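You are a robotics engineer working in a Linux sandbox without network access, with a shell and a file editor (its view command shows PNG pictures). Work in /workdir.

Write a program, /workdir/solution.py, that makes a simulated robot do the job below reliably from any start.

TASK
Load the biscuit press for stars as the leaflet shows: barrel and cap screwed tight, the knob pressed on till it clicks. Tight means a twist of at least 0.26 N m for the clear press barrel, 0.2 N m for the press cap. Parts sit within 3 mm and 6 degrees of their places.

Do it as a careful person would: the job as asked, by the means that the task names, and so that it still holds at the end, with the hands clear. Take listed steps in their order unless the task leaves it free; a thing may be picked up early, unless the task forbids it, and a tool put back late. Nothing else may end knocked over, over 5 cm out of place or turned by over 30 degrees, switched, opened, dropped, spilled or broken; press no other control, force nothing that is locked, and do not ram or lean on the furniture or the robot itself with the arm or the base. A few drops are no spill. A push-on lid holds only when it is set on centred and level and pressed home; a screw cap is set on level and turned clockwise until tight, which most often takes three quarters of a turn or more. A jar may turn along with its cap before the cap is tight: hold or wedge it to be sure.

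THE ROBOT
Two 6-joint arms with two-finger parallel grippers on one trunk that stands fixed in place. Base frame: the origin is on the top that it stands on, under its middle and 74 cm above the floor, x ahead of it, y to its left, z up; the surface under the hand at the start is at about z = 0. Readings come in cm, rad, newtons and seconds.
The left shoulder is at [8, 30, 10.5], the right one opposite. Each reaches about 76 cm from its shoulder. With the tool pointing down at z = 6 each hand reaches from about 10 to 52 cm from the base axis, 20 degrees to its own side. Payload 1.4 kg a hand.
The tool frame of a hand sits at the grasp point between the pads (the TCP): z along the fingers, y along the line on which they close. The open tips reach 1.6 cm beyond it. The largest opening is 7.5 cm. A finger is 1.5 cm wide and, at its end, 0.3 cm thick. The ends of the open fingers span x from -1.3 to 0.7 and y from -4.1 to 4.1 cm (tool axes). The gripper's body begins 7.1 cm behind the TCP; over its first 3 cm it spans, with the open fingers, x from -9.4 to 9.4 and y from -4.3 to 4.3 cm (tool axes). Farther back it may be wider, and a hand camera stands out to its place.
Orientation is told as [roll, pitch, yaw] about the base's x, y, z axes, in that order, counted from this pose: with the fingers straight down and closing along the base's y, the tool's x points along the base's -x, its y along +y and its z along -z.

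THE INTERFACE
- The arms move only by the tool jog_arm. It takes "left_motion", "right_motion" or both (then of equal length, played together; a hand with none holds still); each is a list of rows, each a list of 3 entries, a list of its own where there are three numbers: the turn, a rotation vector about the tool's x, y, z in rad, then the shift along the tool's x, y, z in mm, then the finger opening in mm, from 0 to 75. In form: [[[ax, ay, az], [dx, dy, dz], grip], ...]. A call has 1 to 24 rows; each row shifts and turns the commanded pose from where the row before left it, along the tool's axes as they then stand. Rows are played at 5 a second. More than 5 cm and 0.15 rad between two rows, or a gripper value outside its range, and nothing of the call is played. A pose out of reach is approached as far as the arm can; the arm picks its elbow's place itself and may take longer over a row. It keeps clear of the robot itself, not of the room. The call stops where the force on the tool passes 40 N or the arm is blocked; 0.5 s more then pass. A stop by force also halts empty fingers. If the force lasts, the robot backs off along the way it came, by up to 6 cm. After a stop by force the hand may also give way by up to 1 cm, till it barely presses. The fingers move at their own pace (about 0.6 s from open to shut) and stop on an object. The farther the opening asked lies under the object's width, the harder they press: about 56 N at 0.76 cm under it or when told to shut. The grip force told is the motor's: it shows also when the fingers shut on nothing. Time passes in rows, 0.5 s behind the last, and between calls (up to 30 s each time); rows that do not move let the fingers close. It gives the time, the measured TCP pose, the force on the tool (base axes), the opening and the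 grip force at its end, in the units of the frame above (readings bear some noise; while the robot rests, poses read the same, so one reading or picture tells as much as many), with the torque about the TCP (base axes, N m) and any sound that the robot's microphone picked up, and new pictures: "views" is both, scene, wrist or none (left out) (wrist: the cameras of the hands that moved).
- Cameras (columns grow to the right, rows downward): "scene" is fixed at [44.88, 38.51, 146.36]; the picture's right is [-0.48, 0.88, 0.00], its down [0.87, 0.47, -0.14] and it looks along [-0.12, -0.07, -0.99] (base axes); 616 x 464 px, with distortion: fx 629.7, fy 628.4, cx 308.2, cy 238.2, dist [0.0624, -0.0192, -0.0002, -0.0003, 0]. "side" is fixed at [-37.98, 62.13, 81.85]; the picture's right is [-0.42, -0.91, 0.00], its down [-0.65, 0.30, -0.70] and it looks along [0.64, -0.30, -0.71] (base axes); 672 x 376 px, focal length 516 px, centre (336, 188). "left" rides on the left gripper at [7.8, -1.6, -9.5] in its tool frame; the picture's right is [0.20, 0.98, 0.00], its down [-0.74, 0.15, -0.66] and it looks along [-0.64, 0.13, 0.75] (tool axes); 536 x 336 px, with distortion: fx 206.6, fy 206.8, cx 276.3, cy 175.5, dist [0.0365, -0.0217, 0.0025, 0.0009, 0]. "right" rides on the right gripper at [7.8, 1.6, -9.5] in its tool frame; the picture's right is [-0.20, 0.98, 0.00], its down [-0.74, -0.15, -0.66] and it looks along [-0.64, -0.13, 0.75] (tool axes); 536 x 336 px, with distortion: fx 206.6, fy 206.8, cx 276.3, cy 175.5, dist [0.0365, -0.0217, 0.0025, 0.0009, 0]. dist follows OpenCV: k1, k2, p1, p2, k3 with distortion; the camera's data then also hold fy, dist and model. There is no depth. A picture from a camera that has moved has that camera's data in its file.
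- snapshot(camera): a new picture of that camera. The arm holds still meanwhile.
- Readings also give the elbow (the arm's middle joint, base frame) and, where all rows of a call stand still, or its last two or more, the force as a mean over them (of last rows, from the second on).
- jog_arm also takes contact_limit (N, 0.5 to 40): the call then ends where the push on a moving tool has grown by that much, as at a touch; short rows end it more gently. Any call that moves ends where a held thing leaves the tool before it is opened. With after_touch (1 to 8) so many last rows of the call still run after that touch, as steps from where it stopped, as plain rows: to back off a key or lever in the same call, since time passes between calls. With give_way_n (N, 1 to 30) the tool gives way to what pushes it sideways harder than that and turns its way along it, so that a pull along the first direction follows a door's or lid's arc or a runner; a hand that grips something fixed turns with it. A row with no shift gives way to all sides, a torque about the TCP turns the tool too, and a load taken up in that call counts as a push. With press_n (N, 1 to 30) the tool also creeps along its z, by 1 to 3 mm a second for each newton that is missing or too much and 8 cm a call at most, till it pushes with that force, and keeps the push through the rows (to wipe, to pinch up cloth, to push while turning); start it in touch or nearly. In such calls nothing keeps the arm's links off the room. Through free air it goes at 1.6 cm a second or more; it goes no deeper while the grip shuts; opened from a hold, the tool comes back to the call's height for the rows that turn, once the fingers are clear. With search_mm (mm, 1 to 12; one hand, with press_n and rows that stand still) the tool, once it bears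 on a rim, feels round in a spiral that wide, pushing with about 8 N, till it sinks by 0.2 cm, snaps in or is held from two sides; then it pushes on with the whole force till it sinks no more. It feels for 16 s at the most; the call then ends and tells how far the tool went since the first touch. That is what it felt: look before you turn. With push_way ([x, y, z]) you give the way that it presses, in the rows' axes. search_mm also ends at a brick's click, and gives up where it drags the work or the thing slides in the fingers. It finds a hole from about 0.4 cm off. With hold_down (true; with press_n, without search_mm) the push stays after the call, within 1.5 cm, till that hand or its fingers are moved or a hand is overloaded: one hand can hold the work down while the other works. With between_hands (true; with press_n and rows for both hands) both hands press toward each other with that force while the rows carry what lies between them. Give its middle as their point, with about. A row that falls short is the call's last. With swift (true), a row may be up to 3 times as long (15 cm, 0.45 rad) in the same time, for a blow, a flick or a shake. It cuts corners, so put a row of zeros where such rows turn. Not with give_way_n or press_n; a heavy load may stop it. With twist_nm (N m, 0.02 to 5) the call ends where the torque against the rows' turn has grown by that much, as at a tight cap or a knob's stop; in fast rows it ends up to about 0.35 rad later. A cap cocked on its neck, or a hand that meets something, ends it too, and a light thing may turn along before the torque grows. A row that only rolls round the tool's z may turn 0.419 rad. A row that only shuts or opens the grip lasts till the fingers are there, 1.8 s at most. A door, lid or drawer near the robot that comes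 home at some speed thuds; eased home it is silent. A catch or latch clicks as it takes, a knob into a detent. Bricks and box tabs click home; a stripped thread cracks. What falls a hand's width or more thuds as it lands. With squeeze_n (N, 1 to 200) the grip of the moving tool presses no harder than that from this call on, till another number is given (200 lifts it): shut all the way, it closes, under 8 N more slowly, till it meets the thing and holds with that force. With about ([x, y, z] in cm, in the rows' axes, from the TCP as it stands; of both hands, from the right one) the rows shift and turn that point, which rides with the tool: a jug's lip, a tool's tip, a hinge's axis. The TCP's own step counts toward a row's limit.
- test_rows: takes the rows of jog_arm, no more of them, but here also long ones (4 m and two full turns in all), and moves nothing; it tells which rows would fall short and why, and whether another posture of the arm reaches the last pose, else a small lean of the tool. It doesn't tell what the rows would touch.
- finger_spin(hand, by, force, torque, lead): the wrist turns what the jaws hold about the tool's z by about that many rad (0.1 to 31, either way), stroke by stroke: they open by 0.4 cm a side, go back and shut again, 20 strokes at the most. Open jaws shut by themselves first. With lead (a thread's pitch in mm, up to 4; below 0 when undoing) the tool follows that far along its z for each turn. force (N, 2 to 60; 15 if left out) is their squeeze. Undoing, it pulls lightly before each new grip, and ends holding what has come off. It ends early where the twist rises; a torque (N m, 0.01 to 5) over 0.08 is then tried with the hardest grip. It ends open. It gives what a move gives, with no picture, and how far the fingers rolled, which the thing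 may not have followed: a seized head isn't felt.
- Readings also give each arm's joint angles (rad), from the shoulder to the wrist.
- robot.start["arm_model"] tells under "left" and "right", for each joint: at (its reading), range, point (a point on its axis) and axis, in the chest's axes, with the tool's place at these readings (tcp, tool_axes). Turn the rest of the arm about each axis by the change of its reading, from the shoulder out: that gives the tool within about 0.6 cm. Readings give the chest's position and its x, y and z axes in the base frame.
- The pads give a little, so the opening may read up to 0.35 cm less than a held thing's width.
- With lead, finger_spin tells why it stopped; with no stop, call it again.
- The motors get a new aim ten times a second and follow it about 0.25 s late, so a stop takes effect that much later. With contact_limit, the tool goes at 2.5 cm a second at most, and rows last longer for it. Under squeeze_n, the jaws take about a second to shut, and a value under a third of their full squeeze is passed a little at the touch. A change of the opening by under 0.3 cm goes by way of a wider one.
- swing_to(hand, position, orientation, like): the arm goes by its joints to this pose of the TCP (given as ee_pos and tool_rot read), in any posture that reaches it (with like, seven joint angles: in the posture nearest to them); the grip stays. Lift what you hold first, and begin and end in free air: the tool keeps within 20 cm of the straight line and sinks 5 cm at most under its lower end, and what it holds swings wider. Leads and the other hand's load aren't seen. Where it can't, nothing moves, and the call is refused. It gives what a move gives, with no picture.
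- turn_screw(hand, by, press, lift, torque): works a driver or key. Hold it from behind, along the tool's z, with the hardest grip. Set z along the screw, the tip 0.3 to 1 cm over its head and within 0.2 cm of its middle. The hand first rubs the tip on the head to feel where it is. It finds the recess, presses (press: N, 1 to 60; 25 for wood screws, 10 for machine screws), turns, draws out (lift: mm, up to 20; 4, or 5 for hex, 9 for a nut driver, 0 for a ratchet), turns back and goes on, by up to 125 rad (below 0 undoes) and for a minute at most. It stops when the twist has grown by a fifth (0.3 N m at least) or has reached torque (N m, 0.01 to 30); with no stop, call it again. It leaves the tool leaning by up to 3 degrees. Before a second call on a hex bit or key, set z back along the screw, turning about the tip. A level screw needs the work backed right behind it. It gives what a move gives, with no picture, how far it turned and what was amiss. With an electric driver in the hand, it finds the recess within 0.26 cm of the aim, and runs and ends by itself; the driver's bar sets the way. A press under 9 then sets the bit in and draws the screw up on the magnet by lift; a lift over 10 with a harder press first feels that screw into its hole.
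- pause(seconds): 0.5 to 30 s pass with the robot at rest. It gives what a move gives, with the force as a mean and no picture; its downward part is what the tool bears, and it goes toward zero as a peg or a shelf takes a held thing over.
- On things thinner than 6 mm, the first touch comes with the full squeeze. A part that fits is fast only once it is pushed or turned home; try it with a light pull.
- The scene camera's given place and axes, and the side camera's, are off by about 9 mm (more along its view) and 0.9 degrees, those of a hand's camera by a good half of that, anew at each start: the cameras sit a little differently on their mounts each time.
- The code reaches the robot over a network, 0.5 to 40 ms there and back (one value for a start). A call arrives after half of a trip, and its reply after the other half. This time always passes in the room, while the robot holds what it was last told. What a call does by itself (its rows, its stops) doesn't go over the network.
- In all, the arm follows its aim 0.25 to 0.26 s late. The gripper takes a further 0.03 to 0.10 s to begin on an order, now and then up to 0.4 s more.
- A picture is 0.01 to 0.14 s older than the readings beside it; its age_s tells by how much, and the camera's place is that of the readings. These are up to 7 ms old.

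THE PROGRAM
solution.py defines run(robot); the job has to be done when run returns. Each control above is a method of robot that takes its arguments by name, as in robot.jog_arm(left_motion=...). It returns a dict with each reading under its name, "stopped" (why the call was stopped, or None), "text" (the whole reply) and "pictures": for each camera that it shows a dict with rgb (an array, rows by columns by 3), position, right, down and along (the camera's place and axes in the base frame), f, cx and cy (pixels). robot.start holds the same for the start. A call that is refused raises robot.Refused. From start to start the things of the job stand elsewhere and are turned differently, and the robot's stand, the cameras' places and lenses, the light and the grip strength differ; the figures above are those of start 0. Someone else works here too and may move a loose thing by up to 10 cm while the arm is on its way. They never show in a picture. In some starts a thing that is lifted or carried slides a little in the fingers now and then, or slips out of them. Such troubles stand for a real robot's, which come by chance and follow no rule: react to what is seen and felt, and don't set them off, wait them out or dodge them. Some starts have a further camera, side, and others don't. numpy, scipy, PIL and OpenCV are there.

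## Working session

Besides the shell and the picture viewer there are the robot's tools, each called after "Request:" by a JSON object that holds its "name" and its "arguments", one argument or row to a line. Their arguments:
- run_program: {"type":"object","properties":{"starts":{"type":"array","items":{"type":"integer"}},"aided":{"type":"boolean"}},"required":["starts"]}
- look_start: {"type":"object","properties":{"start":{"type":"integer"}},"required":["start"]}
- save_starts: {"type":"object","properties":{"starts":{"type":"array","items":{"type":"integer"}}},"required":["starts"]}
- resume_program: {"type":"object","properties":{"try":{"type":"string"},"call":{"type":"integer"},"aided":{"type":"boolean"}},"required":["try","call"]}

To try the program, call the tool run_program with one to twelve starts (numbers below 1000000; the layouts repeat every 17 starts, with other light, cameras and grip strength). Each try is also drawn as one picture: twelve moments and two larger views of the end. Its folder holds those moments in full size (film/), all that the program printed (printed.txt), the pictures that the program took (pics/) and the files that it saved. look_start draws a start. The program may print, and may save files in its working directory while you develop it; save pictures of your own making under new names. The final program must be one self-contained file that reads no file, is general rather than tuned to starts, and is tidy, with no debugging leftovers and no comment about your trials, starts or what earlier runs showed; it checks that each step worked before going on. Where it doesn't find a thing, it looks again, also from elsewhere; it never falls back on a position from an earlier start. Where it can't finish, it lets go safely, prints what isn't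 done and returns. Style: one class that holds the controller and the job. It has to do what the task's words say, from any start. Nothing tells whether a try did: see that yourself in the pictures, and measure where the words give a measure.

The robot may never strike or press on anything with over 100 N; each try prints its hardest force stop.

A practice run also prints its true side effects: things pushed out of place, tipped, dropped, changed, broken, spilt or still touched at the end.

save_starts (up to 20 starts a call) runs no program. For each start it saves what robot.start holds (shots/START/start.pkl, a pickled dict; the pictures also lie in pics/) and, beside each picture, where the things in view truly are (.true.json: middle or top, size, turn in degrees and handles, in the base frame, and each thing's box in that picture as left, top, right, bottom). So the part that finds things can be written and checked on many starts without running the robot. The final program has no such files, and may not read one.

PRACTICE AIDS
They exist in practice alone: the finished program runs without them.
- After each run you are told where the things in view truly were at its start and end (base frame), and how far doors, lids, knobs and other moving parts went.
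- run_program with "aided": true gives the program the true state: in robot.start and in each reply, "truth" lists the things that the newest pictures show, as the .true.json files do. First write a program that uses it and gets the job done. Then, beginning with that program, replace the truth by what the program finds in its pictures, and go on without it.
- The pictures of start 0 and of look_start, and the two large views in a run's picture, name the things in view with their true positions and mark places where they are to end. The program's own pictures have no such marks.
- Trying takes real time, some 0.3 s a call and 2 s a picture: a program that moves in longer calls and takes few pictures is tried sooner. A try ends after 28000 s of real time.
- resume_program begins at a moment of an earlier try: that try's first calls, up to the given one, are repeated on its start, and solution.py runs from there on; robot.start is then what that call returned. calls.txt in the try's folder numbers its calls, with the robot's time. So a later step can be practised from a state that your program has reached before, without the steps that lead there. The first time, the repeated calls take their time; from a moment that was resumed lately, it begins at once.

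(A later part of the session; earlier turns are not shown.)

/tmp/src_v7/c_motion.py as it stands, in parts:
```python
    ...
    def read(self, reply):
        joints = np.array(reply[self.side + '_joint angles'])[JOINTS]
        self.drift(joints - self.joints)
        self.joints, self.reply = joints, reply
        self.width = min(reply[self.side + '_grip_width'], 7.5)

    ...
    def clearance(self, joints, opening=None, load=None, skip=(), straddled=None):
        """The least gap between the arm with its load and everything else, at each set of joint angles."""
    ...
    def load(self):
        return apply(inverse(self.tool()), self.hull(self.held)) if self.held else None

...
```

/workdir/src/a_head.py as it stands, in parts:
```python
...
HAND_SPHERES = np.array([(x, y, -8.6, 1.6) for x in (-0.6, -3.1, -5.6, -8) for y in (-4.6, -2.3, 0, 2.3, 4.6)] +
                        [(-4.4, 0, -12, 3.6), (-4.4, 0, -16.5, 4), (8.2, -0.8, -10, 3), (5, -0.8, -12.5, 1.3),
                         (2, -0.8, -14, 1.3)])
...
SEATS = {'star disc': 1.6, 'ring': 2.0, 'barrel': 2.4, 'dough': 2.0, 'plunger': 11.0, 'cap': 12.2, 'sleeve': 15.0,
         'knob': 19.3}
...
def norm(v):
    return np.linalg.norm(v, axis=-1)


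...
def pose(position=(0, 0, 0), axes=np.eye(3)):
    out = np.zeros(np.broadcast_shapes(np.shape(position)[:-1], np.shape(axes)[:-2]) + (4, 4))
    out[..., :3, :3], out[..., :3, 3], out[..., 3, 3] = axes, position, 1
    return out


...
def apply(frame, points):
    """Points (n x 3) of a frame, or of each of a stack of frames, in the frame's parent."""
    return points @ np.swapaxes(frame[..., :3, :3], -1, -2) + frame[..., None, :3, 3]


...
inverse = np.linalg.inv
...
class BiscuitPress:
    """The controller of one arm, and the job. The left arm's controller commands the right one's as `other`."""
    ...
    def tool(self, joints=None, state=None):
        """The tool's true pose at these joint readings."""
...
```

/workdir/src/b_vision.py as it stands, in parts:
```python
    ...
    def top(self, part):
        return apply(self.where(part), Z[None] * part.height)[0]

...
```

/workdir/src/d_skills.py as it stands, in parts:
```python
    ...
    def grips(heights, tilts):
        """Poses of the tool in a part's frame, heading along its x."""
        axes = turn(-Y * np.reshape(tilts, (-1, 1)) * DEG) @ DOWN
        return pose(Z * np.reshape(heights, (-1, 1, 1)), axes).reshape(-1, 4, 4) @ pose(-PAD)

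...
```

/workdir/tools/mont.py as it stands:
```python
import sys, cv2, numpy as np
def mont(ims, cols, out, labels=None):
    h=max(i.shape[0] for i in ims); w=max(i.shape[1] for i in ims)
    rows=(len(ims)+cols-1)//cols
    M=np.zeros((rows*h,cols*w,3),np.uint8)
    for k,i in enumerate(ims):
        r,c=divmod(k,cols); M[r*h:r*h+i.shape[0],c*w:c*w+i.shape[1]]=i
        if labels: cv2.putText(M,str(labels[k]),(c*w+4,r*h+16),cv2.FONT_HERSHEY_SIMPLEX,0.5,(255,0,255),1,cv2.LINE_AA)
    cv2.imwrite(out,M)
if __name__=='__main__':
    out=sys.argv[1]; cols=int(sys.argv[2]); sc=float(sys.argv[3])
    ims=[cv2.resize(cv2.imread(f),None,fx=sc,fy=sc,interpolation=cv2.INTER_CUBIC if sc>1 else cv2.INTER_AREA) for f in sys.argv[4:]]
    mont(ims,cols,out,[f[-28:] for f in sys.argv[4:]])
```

```bash
cd /workdir && for s in 2 5 9 13; do echo "=== $s"; grep -a 'TEST\|FAILED\|Error\|Traceback' runs/046_start$s/dev.txt | cut -c1-190 | head -60; done
```

```text
=== 2
TEST hyp plunger true 0 0:0.38 101:0.29
TEST hyp plunger true 0 0:0.47
[29] TEST holding F=[0 -1 1] w=3.82 | knob [25.9 8.2 3.9] t1 d[-0.04 -0.24 -0.01] t0.5 ev0.81
[31] TEST aloft F=[1 -1 1] w=3.82 | knob [29.1 16.0 15.9] t1 d[-0.03 -0.09 -0.00] t0.4 ev0.81
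TEST hyp knob true 71
TEST hyp knob true 71
TEST hyp knob true 71
TEST hyp knob true 71
TEST hyp knob true 71
TEST hyp knob true 71 70:0.29 70:0.26
TEST hyp knob true 71
TEST hyp knob true 71
TEST hyp knob true 71 0:0.30 70:0.26 0:0.29 70:0.27 70:0.28 70:0.52
TEST hyp knob true 71 70:0.28 70:0.41
[79] TEST located F=[1 -0 2] w=7.5 | knob [-0.4 12.1 1.8] t71 d[-0.09 0.02 -0.04] t70.3
TEST hyp knob true 0 0:0.68 0:0.64 100:0.30
[97] TEST after put 20 F=[1 -0 -1] w=5.39 | knob [24.9 7.3 1.7] t0 d[0.15 -0.06 0.00] t0.0 ev0.76
[106] TEST holding F=[0 -2 -1] w=3.79 | knob [24.9 7.3 4.2] t0 d[-0.01 -0.09 -0.00] t0.8 ev0.83
[108] TEST aloft F=[1 -1 -0] w=3.79 | knob [28.7 16.1 15.7] t1 d[0.06 -0.12 0.03] t0.2 ev0.79
TEST hyp knob true 71 0:0.31 70:0.57 70:0.32 0:0.30 70:0.34 70:0.56 70:0.31 70:0.27 100:0.26
TEST hyp knob true 71 0:0.32 70:0.67 0:0.34 70:0.28 70:0.66 70:0.28 70:0.26 70:0.33 70:0.35 100:0.28
[121] TEST located F=[1 -1 0] w=7.48 | knob [31.1 23.2 1.8] t71 d[0.16 -0.12 -0.04] t70.3
TEST draw out
TEST hyp knob true 71 0:0.33 70:0.34 0:0.36 70:0.63 70:0.26 70:0.26 70:0.33 70:0.26
TEST hyp knob true 71 0:0.27 70:0.56 0:0.26 70:0.56 70:0.26 70:0.27
[142] TEST after put 70 F=[-1 1 -0] w=5.47 | knob [25.4 6.7 1.8] t71 d[-0.02 -0.12 -0.04] t70.3 ev0.13
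TEST hyp knob true 71 0:0.41 70:0.75 0:0.40 70:0.36 70:0.33 70:0.26 70:0.76 70:0.30
TEST hyp knob true 71 0:0.27 70:0.61 0:0.42 70:0.27 70:0.33 70:0.30 70:0.43 70:0.62 70:0.29 100:0.27 100:0.26
[163] TEST after put 70 F=[0 1 0] w=5.39 | knob [33.5 37.0 1.8] t71 d[0.26 -0.07 -0.04] t70.3 ev0.52
[176] TEST after put 0 F=[0 0 -1] w=5.41 | knob [25.4 7.3 1.7] t0 d[0.05 -0.14 -0.00] t0.0 ev0.72
[183] TEST holding F=[0 -0 -1] w=3.79 | knob [25.3 7.2 4.2] t0 d[0.10 -0.07 -0.09] t1.0 ev0.78
[189] TEST after put 0 F=[0 -1 -1] w=5.41 | knob [25.2 7.3 1.7] t0 d[0.06 -0.11 -0.00] t0.0 ev0.87
TEST hyp knob true 0 0:0.69 0:0.70 70:0.32 70:0.33 70:0.39 70:0.32
[209] TEST holding F=[-1 0 -0] w=5.85 | cap [20.3 38.1 3.6] t1 d[0.17 -0.07 0.00] t0.5 ev0.74
[211] TEST aloft F=[1 -0 0] w=5.85 | cap [28.7 15.7 13.5] t0 d[0.08 -0.17 0.01] t0.1 ev0.73
TEST hyp cap true 180
TEST hyp cap true 180 0:0.43 0:0.43 180:0.61
TEST hyp cap true 180 0:0.48 0:0.48 180:0.69
[228] TEST located F=[0 0 0] w=7.47 | cap [16.0 10.8 1.4] t180 d[0.16 -0.06 -0.03] t180.0
TEST draw out
TEST hyp cap true 180 0:0.32 90:0.30 90:0.31 180:0.60 0:0.33 180:0.62 90:0.29
TEST hyp cap true 180 0:0.48 0:0.50 180:0.67 90:0.27 90:0.30 90:0.28
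[246] TEST after put 180 F=[-1 1 -1] w=7.38 | cap [35.0 36.3 1.4] t180 d[0.25 -0.26 -0.03] t180.0 ev0.47
[249] FAILED the cap is not where it was F=[0 0 1] w=7.38 | cap [43.1 32.2 1.4] t180 d[-7.86 3.85 -0.03] t180.0 ev0.00
TEST hyp cap true 180 0:0.46 0:0.45 180:0.65 90:0.30 90:0.27
TEST hyp cap true 180 0:0.39 90:0.27 180:0.65 0:0.47 180:0.66 90:0.26 90:0.26
[259] TEST located F=[-1 0 -1] w=7.38 | cap [43.1 32.2 1.4] t180 d[0.26 -0.14 -0.03] t180.0 ev0.00
TEST hyp cap true 90 90:0.57 90:0.39 90:0.59 90:0.45 180:0.29 90:0.38 90:0.59 90:0.41 90:0.31 90:0.32 90:0.39 90:0.33 90:0.30
TEST hyp cap true 90 90:0.58 90:0.46 90:0.58 90:0.45 90:0.46 90:0.39
[276] TEST after put 90 F=[-0 1 1] w=7.43 | cap [31.1 36.3 3.0] t90 d[0.37 -0.13 -0.02] t90.0 ev0.60
TEST hyp cap true 0 0:0.69 0:0.71
[291] TEST after put 36 F=[0 -0 -1] w=7.41 | cap [36.2 36.5 1.4] t0 d[0.29 -0.22 -0.02] t0.0 ev0.81
[301] TEST holding F=[-0 0 -0] w=5.83 | cap [36.3 36.4 3.9] t0 d[0.28 -0.13 0.05] t0.4 ev0.73
[307] TEST after put 0 F=[0 -0 -1] w=7.43 | cap [36.4 36.2 1.4] t0 d[0.21 -0.07 -0.02] t0.0 ev0.73
TEST hyp cap true 0 0:0.75 0:0.76 180:0.37
[322] TEST holding F=[-1 0 -1] w=1.85 | slee [26.7 31.2 3.4] t0 d[0.09 -0.11 0.07] t1.6 ev0.64
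[324] TEST aloft F=[-1 0 -1] w=1.85 | slee [28.8 15.8 15.2] t1 d[0.08 -0.18 0.02] t0.3 ev0.71
TEST hyp sleeve true 0
TEST hyp sleeve true 0 0:0.67 0:0.71 180:0.73 90:0.29 90:0.26 90:0.27 90:0.30 90:0.29 90:0.27
TEST hyp sleeve true 0 0:0.67 0:0.70 180:0.69 90:0.28 90:0.36 90:0.29 90:0.31 90:0.31 90:0.35 90:0.27 90:0.31
=== 5
[24] TEST holding F=[-0 -1 -1] w=3.82 | knob [26.3 27.7 4.2] t0 d[0.10 -0.06 -0.05] t0.4 ev0.77
[26] TEST aloft F=[-0 1 -1] w=3.82 | knob [28.7 16.0 15.6] t0 d[0.06 -0.02 0.02] t0.3 ev0.72
TEST hyp knob true 0 0:0.80 0:0.80 70:0.26 70:0.30 70:0.38 70:0.38 70:0.42 70:0.31 70:0.33 100:0.26 100:0.28 100:0.26 100:0.30 100:0.26 100:0.28 100:0.28
[35] TEST located F=[0 1 0] w=7.5 | knob [28.7 16.0 1.7] t0 d[0.23 -0.10 -0.00] t0.0
[45] TEST holding F=[0 0 -0] w=3.82 | knob [28.8 16.1 4.2] t0 d[0.13 -0.12 -0.07] t0.4 ev0.84
[47] TEST aloft F=[-1 -0 -1] w=3.82 | knob [28.7 15.9 15.8] t0 d[0.09 -0.01 0.03] t0.3 ev0.74
TEST hyp knob true 180 0:0.40 70:0.45 180:0.58 0:0.39 180:0.59 70:0.39 70:0.42 70:0.44 70:0.40 70:0.30 100:0.31 100:0.27 100:0.29
TEST hyp knob true 180 0:0.31 70:0.26 70:0.32 180:0.59 0:0.36 180:0.59 70:0.26 70:0.34 70:0.36 70:0.36 70:0.30 70:0.35 100:0.28 100:0.29
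[60] TEST located F=[-1 -0 -0] w=7.49 | knob [33.4 22.6 1.7] t180 d[0.12 -0.08 -0.10] t180.0
TEST draw out
[60] FAILED no room to take the knob F=[-1 -0 -0] w=7.49 | knob [33.4 22.6 1.7] t180 d[0.12 -0.08 -0.10] t180.0
[67] TEST holding F=[0 -0 -1] w=5.8 | cap [6.0 12.2 3.9] t0 d[0.16 -0.14 0.06] t0.5 ev0.52
[69] TEST aloft F=[-1 1 -0] w=5.8 | cap [28.9 15.5 13.5] t0 d[0.16 -0.05 0.04] t0.5 ev0.67
TEST hyp cap true 0 0:0.79 0:0.78 180:0.39
[78] TEST located F=[-0 2 -1] w=7.5 | cap [28.9 15.5 1.4] t0 d[0.11 -0.11 -0.03] t0.0
[85] TEST holding F=[-0 0 -0] w=5.86 | cap [28.8 15.6 3.7] t0 d[0.22 -0.14 0.04] t0.6 ev0.57
[91] TEST after put 0 F=[-0 0 0] w=7.43 | cap [22.5 12.6 1.4] t0 d[0.20 -0.10 -0.03] t0.0 ev0.77
TEST hyp cap true 0 0:0.71 0:0.72 180:0.26
[104] TEST holding F=[0 -0 -1] w=1.83 | slee [18.9 2.5 3.4] t1 d[0.13 -0.26 -0.00] t0.8 ev0.75
[106] TEST aloft F=[-0 -1 -0] w=1.83 | slee [29.0 16.0 15.4] t0 d[0.22 -0.12 -0.04] t0.5 ev0.68
TEST hyp sleeve true 180 0:0.73 0:0.73 180:0.73 90:0.37 90:0.36 90:0.26 90:0.36 90:0.35
TEST hyp sleeve true 180 0:0.73 0:0.73 180:0.74 90:0.34 90:0.40 90:0.26 90:0.41 90:0.35 90:0.37 90:0.29 90:0.41
[119] TEST located F=[-1 2 -1] w=7.5 | slee [23.0 19.5 1.1] t180 d[0.11 -0.08 -0.02] t180.0
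[128] TEST holding F=[-0 -1 -0] w=1.87 | slee [23.1 19.5 3.5] t179 d[0.15 -0.08 -0.08] t1.0 ev0.75
[134] TEST after put 0 F=[-1 0 0] w=3.45 | slee [30.4 9.6 1.1] t180 d[0.10 -0.18 -0.02] t0.0 ev0.86
TEST hyp sleeve true 180 0:0.74 0:0.74 180:0.74 90:0.34 90:0.30 90:0.26 90:0.34 90:0.32 90:0.33 90:0.28 90:0.32 90:0.33
TEST hyp sleeve true 180 0:0.72 0:0.71 180:0.71 90:0.34 90:0.30 90:0.33 90:0.32 90:0.33 90:0.27 90:0.33 90:0.33
=== 9
[26] TEST holding F=[-0 1 -0] w=3.8 | knob [3.8 10.7 4.2] t0 d[0.09 0.03 -0.08] t1.0 ev0.43
[28] TEST aloft F=[1 0 1] w=3.8 | knob [28.8 15.8 15.7] t1 d[0.04 -0.02 0.04] t0.5 ev0.71
TEST hyp knob true 0 0:0.78 0:0.77 70:0.35 70:0.40 70:0.40 70:0.35 70:0.30 100:0.27 100:0.26 100:0.26
[37] TEST located F=[-1 2 -0] w=7.49 | knob [28.2 16.3 1.7] t0 d[-0.03 -0.10 -0.00] t0.0
[47] TEST holding F=[-0 -1 0] w=3.82 | knob [28.3 16.2 4.5] t0 d[0.18 -0.09 -0.04] t0.4 ev0.80
[49] TEST aloft F=[-0 -0 -1] w=3.82 | knob [28.6 16.0 16.1] t1 d[0.19 -0.06 -0.07] t0.3 ev0.82
TEST hyp knob true 71 0:0.30 70:0.38 0:0.32 70:0.56 70:0.59 70:0.35 70:0.35 70:0.38 70:0.31 100:0.39
TEST hyp knob true 71 0:0.27 70:0.31 0:0.28 70:0.35 70:0.55 70:0.30 70:0.31 70:0.29 100:0.27
[62] TEST located F=[-2 1 0] w=7.48 | knob [39.5 17.9 1.8] t71 d[0.12 0.01 -0.04] t70.3
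TEST draw out
TEST hyp knob true 71 70:0.62 70:0.59 70:0.32 70:0.29 70:0.29
TEST hyp knob true 71 0:0.28 70:0.55 70:0.39 0:0.28 70:0.58 70:0.36 70:0.29 70:0.27
[80] TEST after put 70 F=[-0 1 -1] w=5.36 | knob [20.1 12.5 1.8] t71 d[0.20 -0.06 -0.04] t70.3 ev0.35
TEST hyp knob true 0 0:0.76 0:0.79 70:0.35 70:0.28 100:0.35 100:0.32
[99] TEST after put 11 F=[-0 0 -0] w=5.38 | knob [20.8 12.3 1.7] t0 d[0.31 -0.13 -0.00] t0.0 ev0.85
[107] TEST holding F=[-1 0 -0] w=3.82 | knob [20.8 12.2 4.2] t0 d[0.25 -0.06 -0.04] t0.8 ev0.79
[113] TEST after put 0 F=[0 0 0] w=5.42 | knob [20.7 12.4 1.7] t0 d[0.24 -0.10 -0.00] t0.0 ev0.89
TEST hyp knob true 0 0:0.61 0:0.60 70:0.28 70:0.31 70:0.35 70:0.34 70:0.26 70:0.27 100:0.27
[122] FAILED the cap is not where it was F=[-1 -0 0] w=7.49 | cap [24.7 34.1 1.4] t0 d[7.56 3.41 0.02] t0.0 ev0.00
TEST hyp cap true 0 0:0.76 0:0.75 180:0.37
[128] TEST located F=[1 -1 1] w=7.49 | cap [24.7 34.1 1.4] t0 d[0.21 -0.05 -0.02] t0.0 ev0.00
[139] TEST holding F=[1 0 -1] w=5.84 | cap [24.6 34.3 3.9] t1 d[0.32 -0.06 -0.03] t0.8 ev0.61
[141] TEST aloft F=[-1 0 -1] w=5.84 | cap [28.6 15.6 13.9] t0 d[0.27 -0.12 -0.01] t0.6 ev0.67
TEST hyp cap true 0 0:0.76 0:0.76 180:0.38
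[150] TEST located F=[-1 1 -1] w=7.5 | cap [28.6 15.5 1.4] t0 d[0.24 0.02 -0.03] t0.0
[157] TEST holding F=[1 0 -1] w=5.83 | cap [28.6 15.6 3.8] t0 d[0.26 -0.11 0.05] t0.4 ev0.64
[163] TEST after put 0 F=[-0 1 -1] w=7.42 | cap [35.8 32.0 1.4] t0 d[0.33 -0.07 -0.02] t0.0 ev0.78
TEST hyp cap true 0 0:0.79 0:0.79 180:0.38
[183] TEST holding F=[-0 -0 0] w=1.83 | slee [41.9 10.8 2.9] t2 d[0.49 -0.25 -0.14] t1.0 ev0.60
[185] TEST aloft F=[0 0 0] w=1.83 | slee [28.5 16.1 15.5] t1 d[0.41 -0.22 -0.11] t0.4 ev0.67
TEST hyp sleeve true 180 0:0.72 0:0.71 180:0.76 90:0.36 90:0.27 90:0.33 90:0.29 90:0.29 90:0.26
TEST hyp sleeve true 180 0:0.74 0:0.77 180:0.77 90:0.27 90:0.32 90:0.31 90:0.32 90:0.32 90:0.32 90:0.27 90:0.33
[198] TEST located F=[-0 0 0] w=7.5 | slee [24.1 16.8 1.1] t180 d[0.21 -0.11 -0.02] t180.0
[211] TEST holding F=[-1 0 0] w=1.9 | slee [24.1 16.8 3.7] t180 d[0.27 -0.07 -0.05] t0.2 ev0.70
[217] TEST after put 0 F=[-1 -1 -0] w=3.47 | slee [26.2 34.2 1.1] t180 d[0.21 -0.01 -0.02] t0.0 ev0.81
TEST hyp sleeve true 180 0:0.76 0:0.75 180:0.75 90:0.33 90:0.32 90:0.32 90:0.27 90:0.33 90:0.31 90:0.33 90:0.30
TEST hyp sleeve true 180 0:0.75 0:0.74 180:0.74 90:0.33 90:0.31 90:0.32 90:0.27 90:0.30 90:0.28 90:0.35 90:0.28
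=== 13
[27] TEST holding F=[0 -1 -1] w=3.81 | knob [33.7 21.4 4.3] t0 d[0.08 -0.04 -0.09] t0.7 ev0.75
[29] TEST aloft F=[0 0 -1] w=3.81 | knob [28.8 15.8 15.7] t1 d[0.12 -0.09 0.07] t0.1 ev0.82
TEST hyp knob true 71 0:0.43 0:0.43 70:0.33 70:0.34 70:0.73 70:0.58 70:0.30 70:0.27 100:0.29 100:0.26 100:0.27
TEST hyp knob true 71 0:0.47 0:0.46 70:0.28 70:0.31 70:0.43 70:0.75 70:0.64 70:0.31 70:0.26 70:0.26 100:0.26 100:0.27
[42] TEST located F=[-1 0 -1] w=7.5 | knob [26.5 15.5 1.8] t71 d[0.12 -0.10 -0.04] t70.3
[56] FAILED the fingers do not get round the knob F=[-1 0 -0] w=6.68 ['stopped in row 1 (left hand): the force on the tool passed its limit at 56 N (the readings are from after the stop); th
TEST hyp knob true 71 0:0.45 0:0.46 70:0.29 70:0.28 70:0.31 70:0.72 70:0.59 70:0.26 70:0.31 100:0.26
TEST hyp knob true 71 0:0.46 0:0.46 70:0.32 70:0.27 70:0.26 70:0.72 70:0.60 70:0.31 70:0.28 70:0.30 100:0.27 100:0.27 100:0.28
[66] TEST located F=[-0 2 -1] w=7.45 | knob [26.5 15.5 1.8] t71 d[0.09 -0.07 -0.04] t70.3 ev0.76
[81] TEST holding F=[0 0 -2] w=3.8 | knob [26.7 13.9 3.6] t70 d[0.08 -0.05 0.08] t71.3 ev0.69
[84] TEST aloft F=[-0 -0 -1] w=3.8 | knob [29.0 15.8 15.5] t2 d[0.00 -0.02 -0.02] t0.7 ev0.75
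TEST hyp knob true 0 0:0.81 0:0.82 180:0.28 70:0.31 70:0.29 70:0.35 70:0.42 70:0.35 70:0.35 70:0.29 100:0.28 100:0.28 100:0.28 100:0.28 100:0.28
[93] TEST located F=[-1 0 0] w=7.5 | knob [29.0 15.8 1.7] t0 d[0.08 -0.16 0.00] t0.0
[102] TEST holding F=[0 -0 -2] w=3.81 | knob [29.1 15.8 4.1] t0 d[0.07 -0.15 0.01] t0.4 ev0.81
[108] TEST after put 0 F=[0 -0 -0] w=5.41 | knob [33.1 20.2 1.7] t0 d[0.06 -0.12 -0.00] t0.0 ev0.84
TEST hyp knob true 0 0:0.80 0:0.80 180:0.28 70:0.30 70:0.27 70:0.40 70:0.50 70:0.37 70:0.34 70:0.31 70:0.28 100:0.27 100:0.29 100:0.29 100:0.27 100:0.26 100:0.27 100:0.29
[117] FAILED the cap is not where it was F=[1 1 1] w=7.47 | cap [14.9 37.1 1.4] t0 d[6.56 -4.78 -0.03] t0.0 ev0.00
TEST hyp cap true 0 0:0.77 0:0.76 180:0.34
[123] TEST located F=[-1 1 -0] w=7.47 | cap [14.9 37.1 1.4] t0 d[0.00 -0.15 -0.02] t0.0 ev0.00
[158] TEST after put 0 F=[0 -1 -1] w=7.42 | cap [25.8 6.3 1.4] t0 d[0.08 -0.14 -0.02] t0.0 ev0.80
[165] TEST holding F=[0 0 -1] w=5.82 | cap [26.0 6.4 3.9] t0 d[0.04 -0.12 0.02] t0.6 ev0.64
[167] TEST aloft F=[-0 -0 1] w=5.82 | cap [29.0 15.9 13.6] t1 d[0.02 -0.10 0.02] t0.4 ev0.65
TEST hyp cap true 0 0:0.75 0:0.74 180:0.36
[176] TEST located F=[-1 2 -1] w=7.5 | cap [29.0 15.9 1.4] t0 d[0.04 -0.22 -0.02] t0.0
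[182] TEST holding F=[0 -1 -1] w=5.83 | cap [29.0 15.8 4.1] t0 d[0.09 -0.09 -0.03] t0.8 ev0.56
[188] TEST after put 0 F=[-0 -0 -1] w=7.43 | cap [25.9 6.3 1.4] t0 d[0.05 -0.16 -0.02] t0.0 ev0.74
TEST hyp cap true 0 0:0.76 0:0.77 180:0.39
[204] TEST holding F=[-1 0 -0] w=1.88 | slee [29.9 28.5 3.6] t0 d[0.05 0.02 -0.05] t0.5 ev0.62
[206] TEST aloft F=[1 0 -0] w=1.88 | slee [28.7 16.0 15.0] t0 d[0.15 -0.12 -0.07] t0.7 ev0.65
TEST hyp sleeve true 90 90:0.52 90:0.53 90:0.47 90:0.52 90:0.27 90:0.49 90:0.52
TEST hyp sleeve true 90 90:0.49 90:0.52 90:0.45 90:0.49 90:0.29 90:0.49 90:0.48 90:0.26
[219] TEST located F=[-2 -1 -0] w=7.46 | slee [29.4 19.0 1.0] t90 d[0.05 -0.09 0.00] t90.0
TEST draw out
TEST hyp sleeve true 90 0:0.29 0:0.28 0:0.28 90:0.54 90:0.51 180:0.26 180:0.26 180:0.31 90:0.51 90:0.36 90:0.52 90:0.37
TEST hyp sleeve true 90 90:0.55 90:0.56 90:0.40 90:0.54 90:0.26 90:0.26 90:0.35 90:0.56 90:0.26
[242] TEST after put 90 F=[-2 0 0] w=3.77 | slee [26.7 26.0 1.0] t90 d[0.02 -0.11 0.00] t90.0 ev0.24
TEST hyp sleeve true 90 0:0.26 90:0.59 90:0.57 180:0.28 0:0.28 180:0.30 90:0.60 90:0.52 90:0.58 90:0.44
TEST hyp sleeve true 90 90:0.59 90:0.58 90:0.59 90:0.32 90:0.27 90:0.59 90:0.28 90:0.28
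[266] TEST after put 90 F=[1 1 1] w=3.51 | slee [36.8 27.6 1.0] t90 d[0.05 -0.10 -0.00] t90.0
TEST hyp sleeve true 180 0:0.70 0:0.36 0:0.35 0:0.70 180:0.70 90:0.30 90:0.55 90:0.28 90:0.29 90:0.51
TEST hyp sleeve true 180 0:0.75 0:0.75 180:0.75 90:0.33 90:0.37 90:0.31 90:0.33 90:0.31 90:0.34 90:0.31 90:0.32
[287] TEST after put 23 F=[-2 1 -0] w=3.47 | slee [26.7 26.1 1.1] t180 d[0.07 -0.01 -0.01] t180.0 ev0.77
[296] TEST holding F=[0 0 -1] w=1.87 | slee [26.9 26.1 3.8] t179 d[0.09 -0.09 -0.04] t0.9 ev0.66
[302] TEST after put 0 F=[0 1 -1] w=3.46
TEST hyp sleeve true 179 0:0.76 0:0.77 180:0.75 90:0.33 90:0.36 90:0.28 90:0.31 90:0.32 90:0.34 90:0.30 90:0.32
TEST hyp sleeve true 179 0:0.78 0:0.78 180:0.76 90:0.32 90:0.35 90:0.29 90:0.32 90:0.32 90:0.34 90:0.29 90:0.33
```

```bash
cd /workdir && grep -a -n -B14 -A3 'FAILED the fingers' runs/046_start13/dev.txt | cut -c1-420; grep -a -n 'stopped' runs/046_start13/calls.txt | cut -c1-260 | head; ls runs/046_start13 runs/046_start13/pics | head -30
```

```text
6-[16] find cap 0.67 [21.61 32.37  1.37] [21.5, 32.4, 1.4]
7-[16] find dough 0.79 [35.5   9.85  4.5 ] [35.3, 10.0, 4.5]
8-[16] find knob 0.78 [34.01 21.18  1.7 ] [33.8, 21.3, 1.7]
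9-[16] find barrel 0.67 [30.51 35.27  5.5 ] [30.5, 35.2, 5.5]
10-[16] find sleeve 0.76 [30.09 28.52  1.08] [30.0, 28.6, 1.1]
11-[16] find plunger 0.65 [21.53 14.    4.93] [21.4, 14.2, 5.0]
12-[27] picked F=[0 -1 -1] w=3.81 | knob [33.7 21.4 4.3] t0 d[0.08 -0.04 -0.09] t0.7 ev0.75
13-[27] TEST holding F=[0 -1 -1] w=3.81 | knob [33.7 21.4 4.3] t0 d[0.08 -0.04 -0.09] t0.7 ev0.75
14-[29] TEST aloft F=[0 0 -1] w=3.81 | knob [28.8 15.8 15.7] t1 d[0.12 -0.09 0.07] t0.1 ev0.82
15-TEST hyp knob true 71 0:0.43 0:0.43 70:0.33 70:0.34 70:0.73 70:0.58 70:0.30 70:0.27 100:0.29 100:0.26 100:0.27
16-[38] find knob 0.73 [26.58 15.4   1.76] [26.5, 15.5, 1.8]
17-TEST hyp knob true 71 0:0.47 0:0.46 70:0.28 70:0.31 70:0.43 70:0.75 70:0.64 70:0.31 70:0.26 70:0.26 100:0.26 100:0.27
18-[42] find knob 0.75 [26.62 15.4   1.76] [26.5, 15.5, 1.8]
19-[42] TEST located F=[-1 0 -1] w=7.5 | knob [26.5 15.5 1.8] t71 d[0.12 -0.10 -0.04] t70.3
20:[56] FAILED the fingers do not get round the knob F=[-1 0 -0] w=6.68 ['stopped in row 1 (left hand): the force on the tool passed its limit at 56 N (the readings are from after the stop); the commanded pose is now the measured one']
21-[58] JUMP plunger 0.14 0.70 F=[-1 0 -0] w=7.45 | knob [26.5 15.5 1.8] t71 d[0.14 -0.13 -0.03] t70.3 ev0.75
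22-TEST hyp knob true 71 0:0.45 0:0.46 70:0.29 70:0.28 70:0.31 70:0.72 70:0.59 70:0.26 70:0.31 100:0.26
23-[62] find knob 0.72 [26.58 15.45  1.76] [26.5, 15.5, 1.8]
runs/046_start13:
calls.txt
dev.txt
film
film.png
log.pkl
pics
printed.txt
solution.py

runs/046_start13/pics:
000_left.json
000_left.png
000_right.json
000_right.png
000_scene.json
000_scene.png
000_side.json
000_side.png
002_left.json
002_left.png
003_left.json
003_left.png
004_left.json
004_left.png
006_left.json
006_left.png
007_left.json
007_left.png
008_left.json
```

```bash
cd /workdir && cat tools/shim.py | head -90; sed -n 50,75p runs/046_start13/calls.txt | cut -c1-200
```

```text
# ===================================================================== development shim
import pickle, time, traceback
NAMES={'press foot':'foot','star disc':'star disc','sealing ring':'ring','clear press barrel':'barrel','roll of chilled dough':'dough','plunger':'plunger','press cap':'cap','brass stop sleeve':'sleeve','palm knob':'knob','ribbon disc':'ribbon disc','clover disc':'clover disc'}
np.set_printoptions(precision=2,suppress=True,linewidth=200)
class Logged:
    def __init__(s,robot):
        s.r=robot; s.start=robot.start; s.Refused=robot.Refused; s.log=[]; s.truth={}; s.fresh=set(); s.keep('start',{},robot.start); s.n=0
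    def keep(s,name,kw,o):
        d=dict(o); d['call']=name; d['kw']=kw; s.log.append(d)
        if o.get('pictures'):
            s.fresh=set()
            for t in o.get('truth') or []: s.truth[NAMES.get(t['name'],t['name'])]=t; s.fresh.add(NAMES.get(t['name'],t['name']))
    def __getattr__(s,name):
        def f(**kw):
            o=getattr(s.r,name)(**kw); s.keep(name,kw,o); s.n+=1; return o
        return f
class Dev(BiscuitPress):
    def __init__(s,robot,side='left'):
        s.seeded=set(); s.watch=['foot']
        if len(robot.start.get('pictures') or {})<3 or 'arm_model' not in robot.start: robot.start=pickle.load(open('/workdir/shots/1/start.pkl','rb'))
        super().__init__(robot,side)
    def say(s,*a):
        with open('dev.txt','a') as f: print(*[x.replace('np.float64','') if isinstance(x,str) else x for x in a],file=f)
    def tested(s,text):
        if 'every row is in reach' not in text: s.say('   test_rows:',text[:300])
    def look(s,reply=None):
        if SEED and s.side=='left': s.seed()
        super().look(reply); v=s.view
        s.robot.log[-1]['snap']=dict(state=s.state.copy(),parts={p.name:(p.rest,p.parent) for p in s.known()},side=s.side,joints=v.joints,width=v.width,shown=v.shown,matched=[n for n,e in v.shown.items() if e>SEEN])
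    def seed(s):
        for n,t in s.robot.truth.items():
            if n in s.seeded: continue
            s.seeded.add(n); c=np.array(t['centre'])
            if n in s.parts and t['tilt']==0: s.assume(s.parts[n],pose([*c[:2],t['foot_top_z'][0]]),0.4*STANDING)
            if n=='disc rest': s.rest=pose([*c[:2],0],turn(Z*t['yaw']*DEG))
            if n=='leaflet': s.leaflet=pose([*c[:2],0],turn(Z*(t['yaw']+180)*DEG))@pose([0,9.65,0],turn(X*35.5*DEG))
    def note(s,tag,*names):
        o=s.reply; r1=lambda v,n=1:'['+' '.join(f'{x:.{n}f}' for x in v)+']'
        if tag.startswith('find'): return s.say(f'[{s.robot.n}] {tag}',s.robot.truth.get(tag[5:].split(' 0.')[0],{}).get('centre'))
        line=f"[{s.robot.n}] {tag} F={r1(o[s.side+'_ft_force'],0)} w={s.width}"
        ex=[l for l in o['text'].split('\n') if not l.startswith(('left','right','chest','time_s','pictures','truth','stops so far'))]
        if ex: line+=' '+str(ex)
        if s.robot.log[-1].get('pictures') and s.view:
            for n in dict.fromkeys([*names,*([s.held.name] if s.held else []),*getattr(s,'watch',())]):
                p=s.parts[n]
                if n in s.robot.fresh and p.rest is not None:
                    t=s.robot.truth[n]; W=s.where(p); c=apply(W,Z[None]*p.height/2)[0]; sh=s.view.shown.get(n)
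                    line+=f" | {n[:4]} {r1(t['centre'])} t{t['tilt']} d{r1(c-t['centre'],2)} t{np.arccos(min(1,W[2,2]))/DEG:.1f}"+(f" ev{sh:.2f}" if sh is not None else '')
        s.say(line+(' R' if s.side=='right' else ''))
    def checkpoint(s,tag):
        f=lambda x:{k:v for k,v in x.__dict__.items() if k not in('robot','view','other')}
        pickle.dump((f(s),f(s.other),s.robot.truth),open(f'ck_{tag.replace(" ","_")}.pkl','wb')); s.say(f'== {tag} after call {s.robot.n} t={s.reply["time_s"]}')
    def restore(s,path):
        d,o,tr=pickle.load(open(path,'rb')); s.__dict__.update(d); s.other.__dict__.update(o); s.robot.truth={**tr,**s.robot.truth}
def run(robot):
    r=Logged(robot); d=Dev(r)
    try: experiment(d)
    except Exception: d.say(traceback.format_exc()); print(traceback.format_exc()[-300:])
    finally: pickle.dump(r.log,open('log.pkl','wb'))
50 106.3 s jog_arm
51 107.0 s jog_arm
52 107.7 s jog_arm
53 108.5 s jog_arm
54 109.5 s jog_arm
55 110.4 s jog_arm
56 111.3 s jog_arm
57 112.2 s jog_arm
58 114.2 s jog_arm
59 115.3 s test_rows
60 120.3 s jog_arm
61 120.6 s test_rows
62 122.9 s jog_arm
63 125.2 s test_rows
64 127.6 s jog_arm
65 127.9 s test_rows
66 130.2 s jog_arm
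67 131.9 s test_rows
68 137.4 s jog_arm
69 138.7 s jog_arm
70 140.1 s jog_arm
71 141.0 s jog_arm
72 142.6 s jog_arm
73 143.5 s jog_arm
74 144.3 s jog_arm
75 145.1 s jog_arm
```

```bash
cd /workdir && cat > /tmp/l.py <<'EOF'
import pickle,numpy as np
np.set_printoptions(precision=2,suppress=True,linewidth=200)
L=pickle.load(open('/workdir/runs/046_start13/log.pkl','rb'))
for i in list(range(43,60))+list(range(68,82)):
    o=L[i]
    if o['call']!='jog_arm': print(i,o['call'],o['text'][:150].replace('\n',' ')); continue
    print(i,len(o['kw'].get('left_motion',[])),np.array(o['left_ee_pos']),np.array(o['left_tool_rot']),np.array(o['left_ft_force']),np.array(o['left_joint angles']),o['left_grip_width'],(o['stopped'] or '')[:70], 'PIC' if o.get('pictures') else '')
EOF
python3 /tmp/l.py; ls runs/046_start13/pics | grep png | sed -n 18,45p | tr '\n' ' '; cat tools/raw.py
```

```text
43 test_rows every row is in reach
44 24 [25.27 15.43 18.04] [ 0.12  0.73 -2.84] [-0.2 -0.7  1.2] [ 1.28 -0.41  0.    2.22  1.19  2.29 -1.66] 6.71  
45 4 [24.93 15.44  7.75] [ 0.06  0.76 -2.94] [-0.6 -0.7  0.6] [ 1.31 -0.32  0.    2.6   0.73  2.32 -1.71] 6.71  PIC
46 3 [24.97 15.49  6.11] [ 0.04  0.76 -2.96] [-0.5 -0.9  0.1] [ 1.31 -0.27  0.    2.65  0.64  2.32 -1.72] 6.71  PIC
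47 1 [25.15 15.48  6.04] [ 0.05  0.76 -2.94] [-0.5  0.3  0.8] [ 1.3  -0.27  0.    2.65  0.63  2.32 -1.72] 6.71  
48 1 [25.21 15.37  6.4 ] [ 0.08  0.77 -2.92] [-0.3 -1.5  0.3] [ 1.3  -0.29  0.    2.65  0.62  2.33 -1.72] 6.71  
49 5 [25.19 15.64  3.08] [ 0.04  0.78 -2.95] [-2.1  5.4  8.4] [ 1.31 -0.15  0.    2.73  0.43  2.35 -1.72] 6.68  PIC
50 1 [25.14 15.48  3.34] [ 0.04  0.81 -2.96] [-4.7  9.3 16.2] [ 1.32 -0.14  0.    2.73  0.43  2.37 -1.71] 6.62  
51 1 [25.11 15.42  3.39] [ 0.01  0.83 -2.99] [-4.9 10.9 22. ] [ 1.33 -0.13  0.    2.73  0.43  2.39 -1.71] 6.62  
52 1 [25.15 15.31  3.58] [-0.    0.84 -3.  ] [-9.7 17.  33.2] [ 1.34 -0.12  0.    2.72  0.43  2.41 -1.71] 6.53  
53 1 [25.17 15.62  4.46] [-0.04  0.89 -3.03] [-2.3  2.7  8.2] [ 1.36 -0.12  0.    2.72  0.47  2.46 -1.69] 6.78 stopped in row 1 (left hand): the force on the tool passed its limit a 
54 1 [25.15 15.53  5.2 ] [-0.09  0.95 -3.08] [-3.9  2.4  8.6] [ 1.38 -0.1   0.    2.71  0.5   2.52 -1.67] 7.07 stopped in row 1 (left hand): the force on the tool passed its limit a 
55 1 [25.02 15.09  6.01] [-0.15  1.01  3.13] [-0.5 -0.5  0.8] [ 1.41 -0.06  0.    2.69  0.53  2.59 -1.64] 6.68 stopped in row 1 (left hand): the force on the tool passed its limit a 
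56 1 [25.02 14.65  6.82] [-0.2   1.07  3.09] [-1.3  0.5 -0.2] [ 1.43 -0.03  0.    2.67  0.55  2.65 -1.62] 6.68 stopped in row 1 (left hand): the force on the tool passed its limit a 
57 1 [24.93 14.76  6.46] [-0.19  1.05  3.09] [-2.8  3.5  5.7] [ 1.43 -0.03  0.    2.68  0.54  2.63 -1.62] 7.41  
58 7 [25.43 14.82 14.69] [-0.18  1.03  3.1 ] [-0.6  0.5 -0.1] [ 1.4  -0.3   0.    2.48  0.95  2.62 -1.69] 7.45  PIC
59 test_rows every row is in reach
68 24 [25.33 15.3  18.12] [ 0.12  0.73 -2.83] [ 0.5 -0.4  0.4] [ 1.28 -0.4   0.    2.21  1.19  2.3  -1.65] 6.64  
69 4 [25.18 15.32  7.75] [ 0.05  0.76 -2.94] [ 0.1 -0.3 -0.1] [ 1.3  -0.31  0.    2.6   0.71  2.32 -1.72] 6.64  PIC
70 3 [25.14 15.26  6.11] [ 0.04  0.76 -2.96] [0.7 0.6 0.4] [ 1.3  -0.27  0.    2.64  0.63  2.32 -1.73] 6.64  PIC
71 1 [25.12 15.25  6.21] [ 0.04  0.76 -2.96] [0.2 0.1 0.2] [ 1.31 -0.27  0.    2.64  0.63  2.33 -1.72] 6.64  
72 5 [25.03 15.34  2.91] [ 0.04  0.77 -2.96] [-3.7  2.8  8.2] [ 1.31 -0.15  0.    2.72  0.44  2.33 -1.72] 6.61  PIC
73 1 [25.07 15.33  2.97] [ 0.04  0.78 -2.96] [-3.5  3.8 11. ] [ 1.31 -0.15  0.    2.73  0.43  2.34 -1.72] 6.61  
74 1 [25.08 15.34  2.97] [ 0.04  0.78 -2.96] [-5.   6.4 14.2] [ 1.31 -0.15  0.    2.73  0.43  2.34 -1.72] 6.63  
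75 1 [25.1  15.32  3.12] [ 0.04  0.79 -2.96] [-7.2  8.5 17.5] [ 1.32 -0.14  0.    2.73  0.43  2.35 -1.72] 6.56  
76 1 [25.11 15.33  3.07] [ 0.04  0.79 -2.96] [-7.7  8.8 21.3] [ 1.32 -0.14  0.    2.73  0.43  2.35 -1.72] 6.57  
77 1 [25.07 15.37  2.91] [ 0.03  0.79 -2.97] [-7.1 10.3 20.3] [ 1.32 -0.13  0.    2.72  0.43  2.35 -1.72] 6.57  
78 1 [25.07 15.36  2.91] [ 0.03  0.79 -2.97] [-7.7 11.  22.4] [ 1.32 -0.13  0.    2.72  0.43  2.35 -1.71] 6.56  
79 1 [25.09 15.34  2.99] [ 0.03  0.79 -2.97] [-6.8 10.4 20.4] [ 1.32 -0.13  0.    2.72  0.43  2.35 -1.72] 6.56  
80 1 [25.3  14.57  3.15] [ 0.06  0.8  -2.96] [-5.5  5.9 18.6] [ 1.32 -0.12  0.    2.72  0.4   2.36 -1.72] 3.79  
81 4 [25.48 13.84  5.05] [ 0.08  0.79 -2.94] [ 0.4  0.1 -1.5] [ 1.32 -0.18  0.    2.65  0.5   2.35 -1.73] 3.8  PIC
019_left.png 020_left.png 023_left.png 025_left.png 026_left.png 034_left.png 036_left.png 042_left.png 045_left.png 047_left.png 050_left.png 052_left.png 057_left.png 058_left.png 061_left.png 072_left.png 074_left.png 077_left.png 079_left.png 082_left.png 086_left.png 087_left.png 089_left.png 099_left.png 103_left.png 108_left.png 110_left.png 112_left.png # raw.py RUN a b cols scale: the saved pictures a..b
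import sys,glob,cv2,os; sys.path.insert(0,'/workdir/tools')
from mont import mont
fs=[f for f in sorted(glob.glob(sys.argv[1]+'/pics/*_left.png')) if int(sys.argv[2])<=int(os.path.basename(f)[:3])<=int(sys.argv[3])]
k=float(sys.argv[5])
mont([cv2.resize(cv2.imread(f),None,fx=k,fy=k,interpolation=cv2.INTER_AREA if k<1 else cv2.INTER_CUBIC) for f in fs],int(sys.argv[4]),'/workdir/out/m.png',[os.path.basename(f)[:3] for f in fs])
```

```bash
cd /workdir && python3 tools/raw.py runs/046_start13 50 61 3 0.9 && cat > /tmp/l2.py <<'EOF'
import pickle,numpy as np,glob,re,os
for d in sorted(glob.glob('/workdir/runs/0[234]*_start*')):
    if not os.path.exists(d+'/log.pkl') or not os.path.exists(d+'/dev.txt') or d.split('/')[-1]<'028': continue
    try: L=pickle.load(open(d+'/log.pkl','rb'))
    except Exception as e: continue
    F=[np.linalg.norm(o['left_ft_force']) for o in L if o['call']=='jog_arm' and len(o['kw'].get('left_motion',[]))==1 and o['kw']['left_motion'][0][2]>0]
    if len(F)>10: print(d.split('/')[-1],len(F),np.round(np.percentile(F,[50,90,97,100]),1))
EOF
timeout 200 python3 /tmp/l2.py | tail -32
```

```text
034_start10 74 [1.1 1.6 1.9 2.2]
034_start11 86 [ 1.1  3.1  7.  10.3]
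034_start12 48 [1.2 2.  2.5 3.1]
034_start13 64 [1.1 2.1 2.6 4. ]
034_start14 69 [1.1 1.8 2.4 2.8]
034_start15 52 [1.3 2.1 2.7 3.4]
034_start16 43 [1.2 2.2 3.3 3.5]
034_start34 88 [1.1 1.8 1.9 2.8]
036_start205 58 [1.  1.6 2.7 2.8]
036_start206 46 [1.  1.8 2.8 3.2]
036_start207 75 [1.  1.8 2.8 3.9]
036_start212 91 [1.2 2.6 5.6 6.7]
041_start12 78 [1.1 2.3 3.1 4.2]
041_start4 72 [1.1 1.7 2.  3.5]
041_start5 61 [0.9 1.5 1.8 2.5]
041_start9 92 [1.1 2.9 7.  9.6]
042_start12 72 [1.2 2.1 2.4 3.7]
042_start13 95 [1.1 2.  2.5 3. ]
042_start4 96 [1.  1.9 2.5 4.2]
042_start5 88 [1.  1.7 2.  2.4]
044_start3 27 [1.  1.6 1.7 1.8]
044_start5 53 [1.4 5.3 6.6 7.6]
045_start0 117 [1.2 4.4 7.3 8.1]
045_start2 86 [1.  1.9 3.7 4.9]
045_start3 89 [1.  1.6 1.9 2.8]
045_start5 45 [1.  1.8 2.  2.2]
045_start7 52 [0.9 1.5 2.1 4.8]
045_start9 108 [1.  2.  3.2 6. ]
046_start13 85 [ 1.4 14.7 24.7 38.5]
046_start2 82 [1.  1.8 2.7 4.6]
046_start5 31 [0.8 1.5 1.6 1.6]
046_start9 66 [ 1.1  3.9  5.3 11.8]
```

View /workdir/out/m.png

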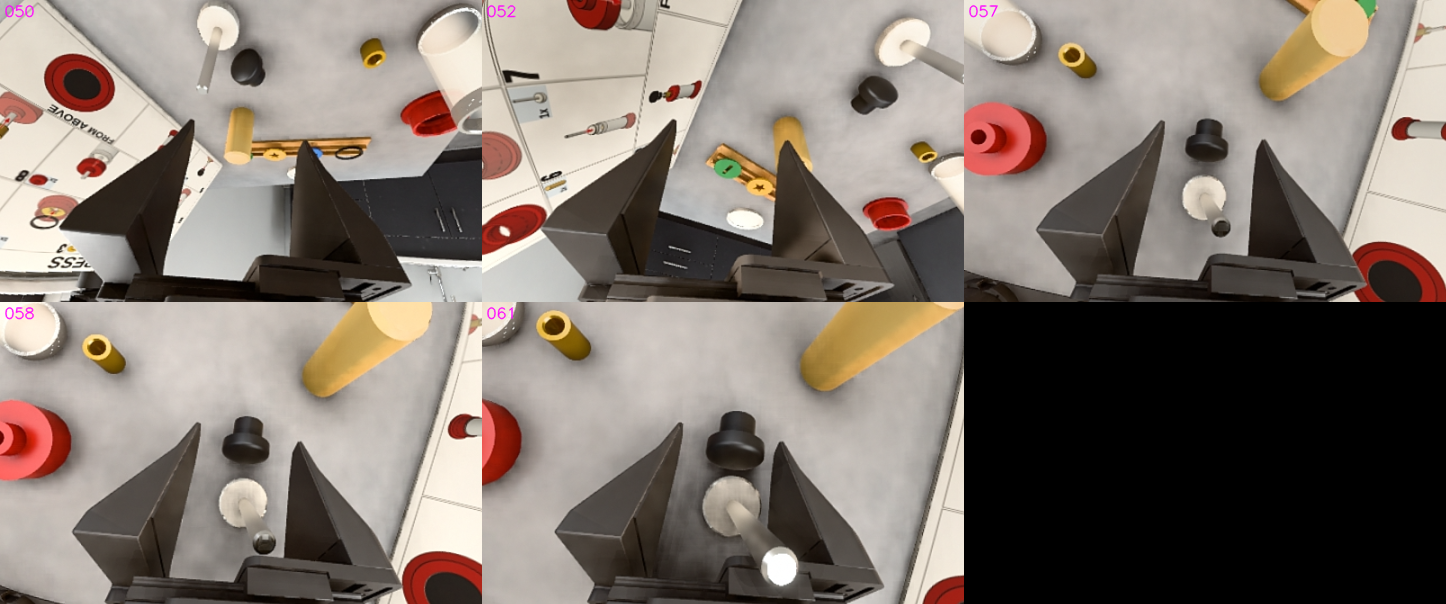

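```bash
cd /workdir && cat > /tmp/l3.py <<'EOF'
import sys,glob,pickle
exec(''.join(open(f).read() for f in sorted(glob.glob('/workdir/src/[a-z]_*.py'))))
np.set_printoptions(precision=2,suppress=True,linewidth=200)
L=pickle.load(open('/workdir/runs/046_start13/log.pkl','rb'))
B=BiscuitPress(Record(start=L[0]))
for i in (46,49,70,72):
    s=L[i]['snap']; B.state=s['state']; B.joints=s['joints']
    for n,(r,p) in s['parts'].items(): B.parts[n].rest,B.parts[n].parent=r,p
    tip=B.top(B.parts['plunger']); loc=apply(inverse(B.tool()),tip[None])[0]
    print(i,tip,loc,(norm(HAND_SPHERES[:,:3]-loc)-HAND_SPHERES[:,3]).min(),B.clearance(B.joints,6.7,straddled=B.parts['knob']))
# the rod in the tool's frame while the cap is gripped in place
for t in (18,21,24,27,30,36):
    g=pose(Z*SEATS['cap'])@B.grips(1.5,t)[0]; loc=apply(inverse(g),np.array([[0,0,20.87]]))[0]; print(t,loc,(norm(HAND_SPHERES[:,:3]-loc)-HAND_SPHERES[:,3]).min())
EOF
python3 /tmp/l3.py
```

```text
46 [21.46 14.06  9.9 ] [-0.1   0.73 -5.62] 1.511647523700673 1.1292166110228465
49 [21.47 14.06  9.9 ] [ 1.91  0.89 -7.98] 1.1328584838376599 0.293311665862124
70 [22.21 14.21  9.94] [ 0.34  0.54 -5.28] 1.8943557220022682 1.4807397473879438
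72 [22.21 14.21  9.94] [ 2.62  0.62 -7.52] 1.856484872121483 0.8581969689670251
18 [-2.42  0.   -6.22] 0.8773241996429126
21 [-2.77  0.   -6.09] 0.9279264117624764
24 [-3.12  0.   -5.95] 1.0499292113520151
27 [-3.46  0.   -5.79] 1.2338211578552714
30 [-3.79  0.   -5.61] 1.468045066410625
36 [-4.41  0.   -5.2 ] 2.0001621032367405
```

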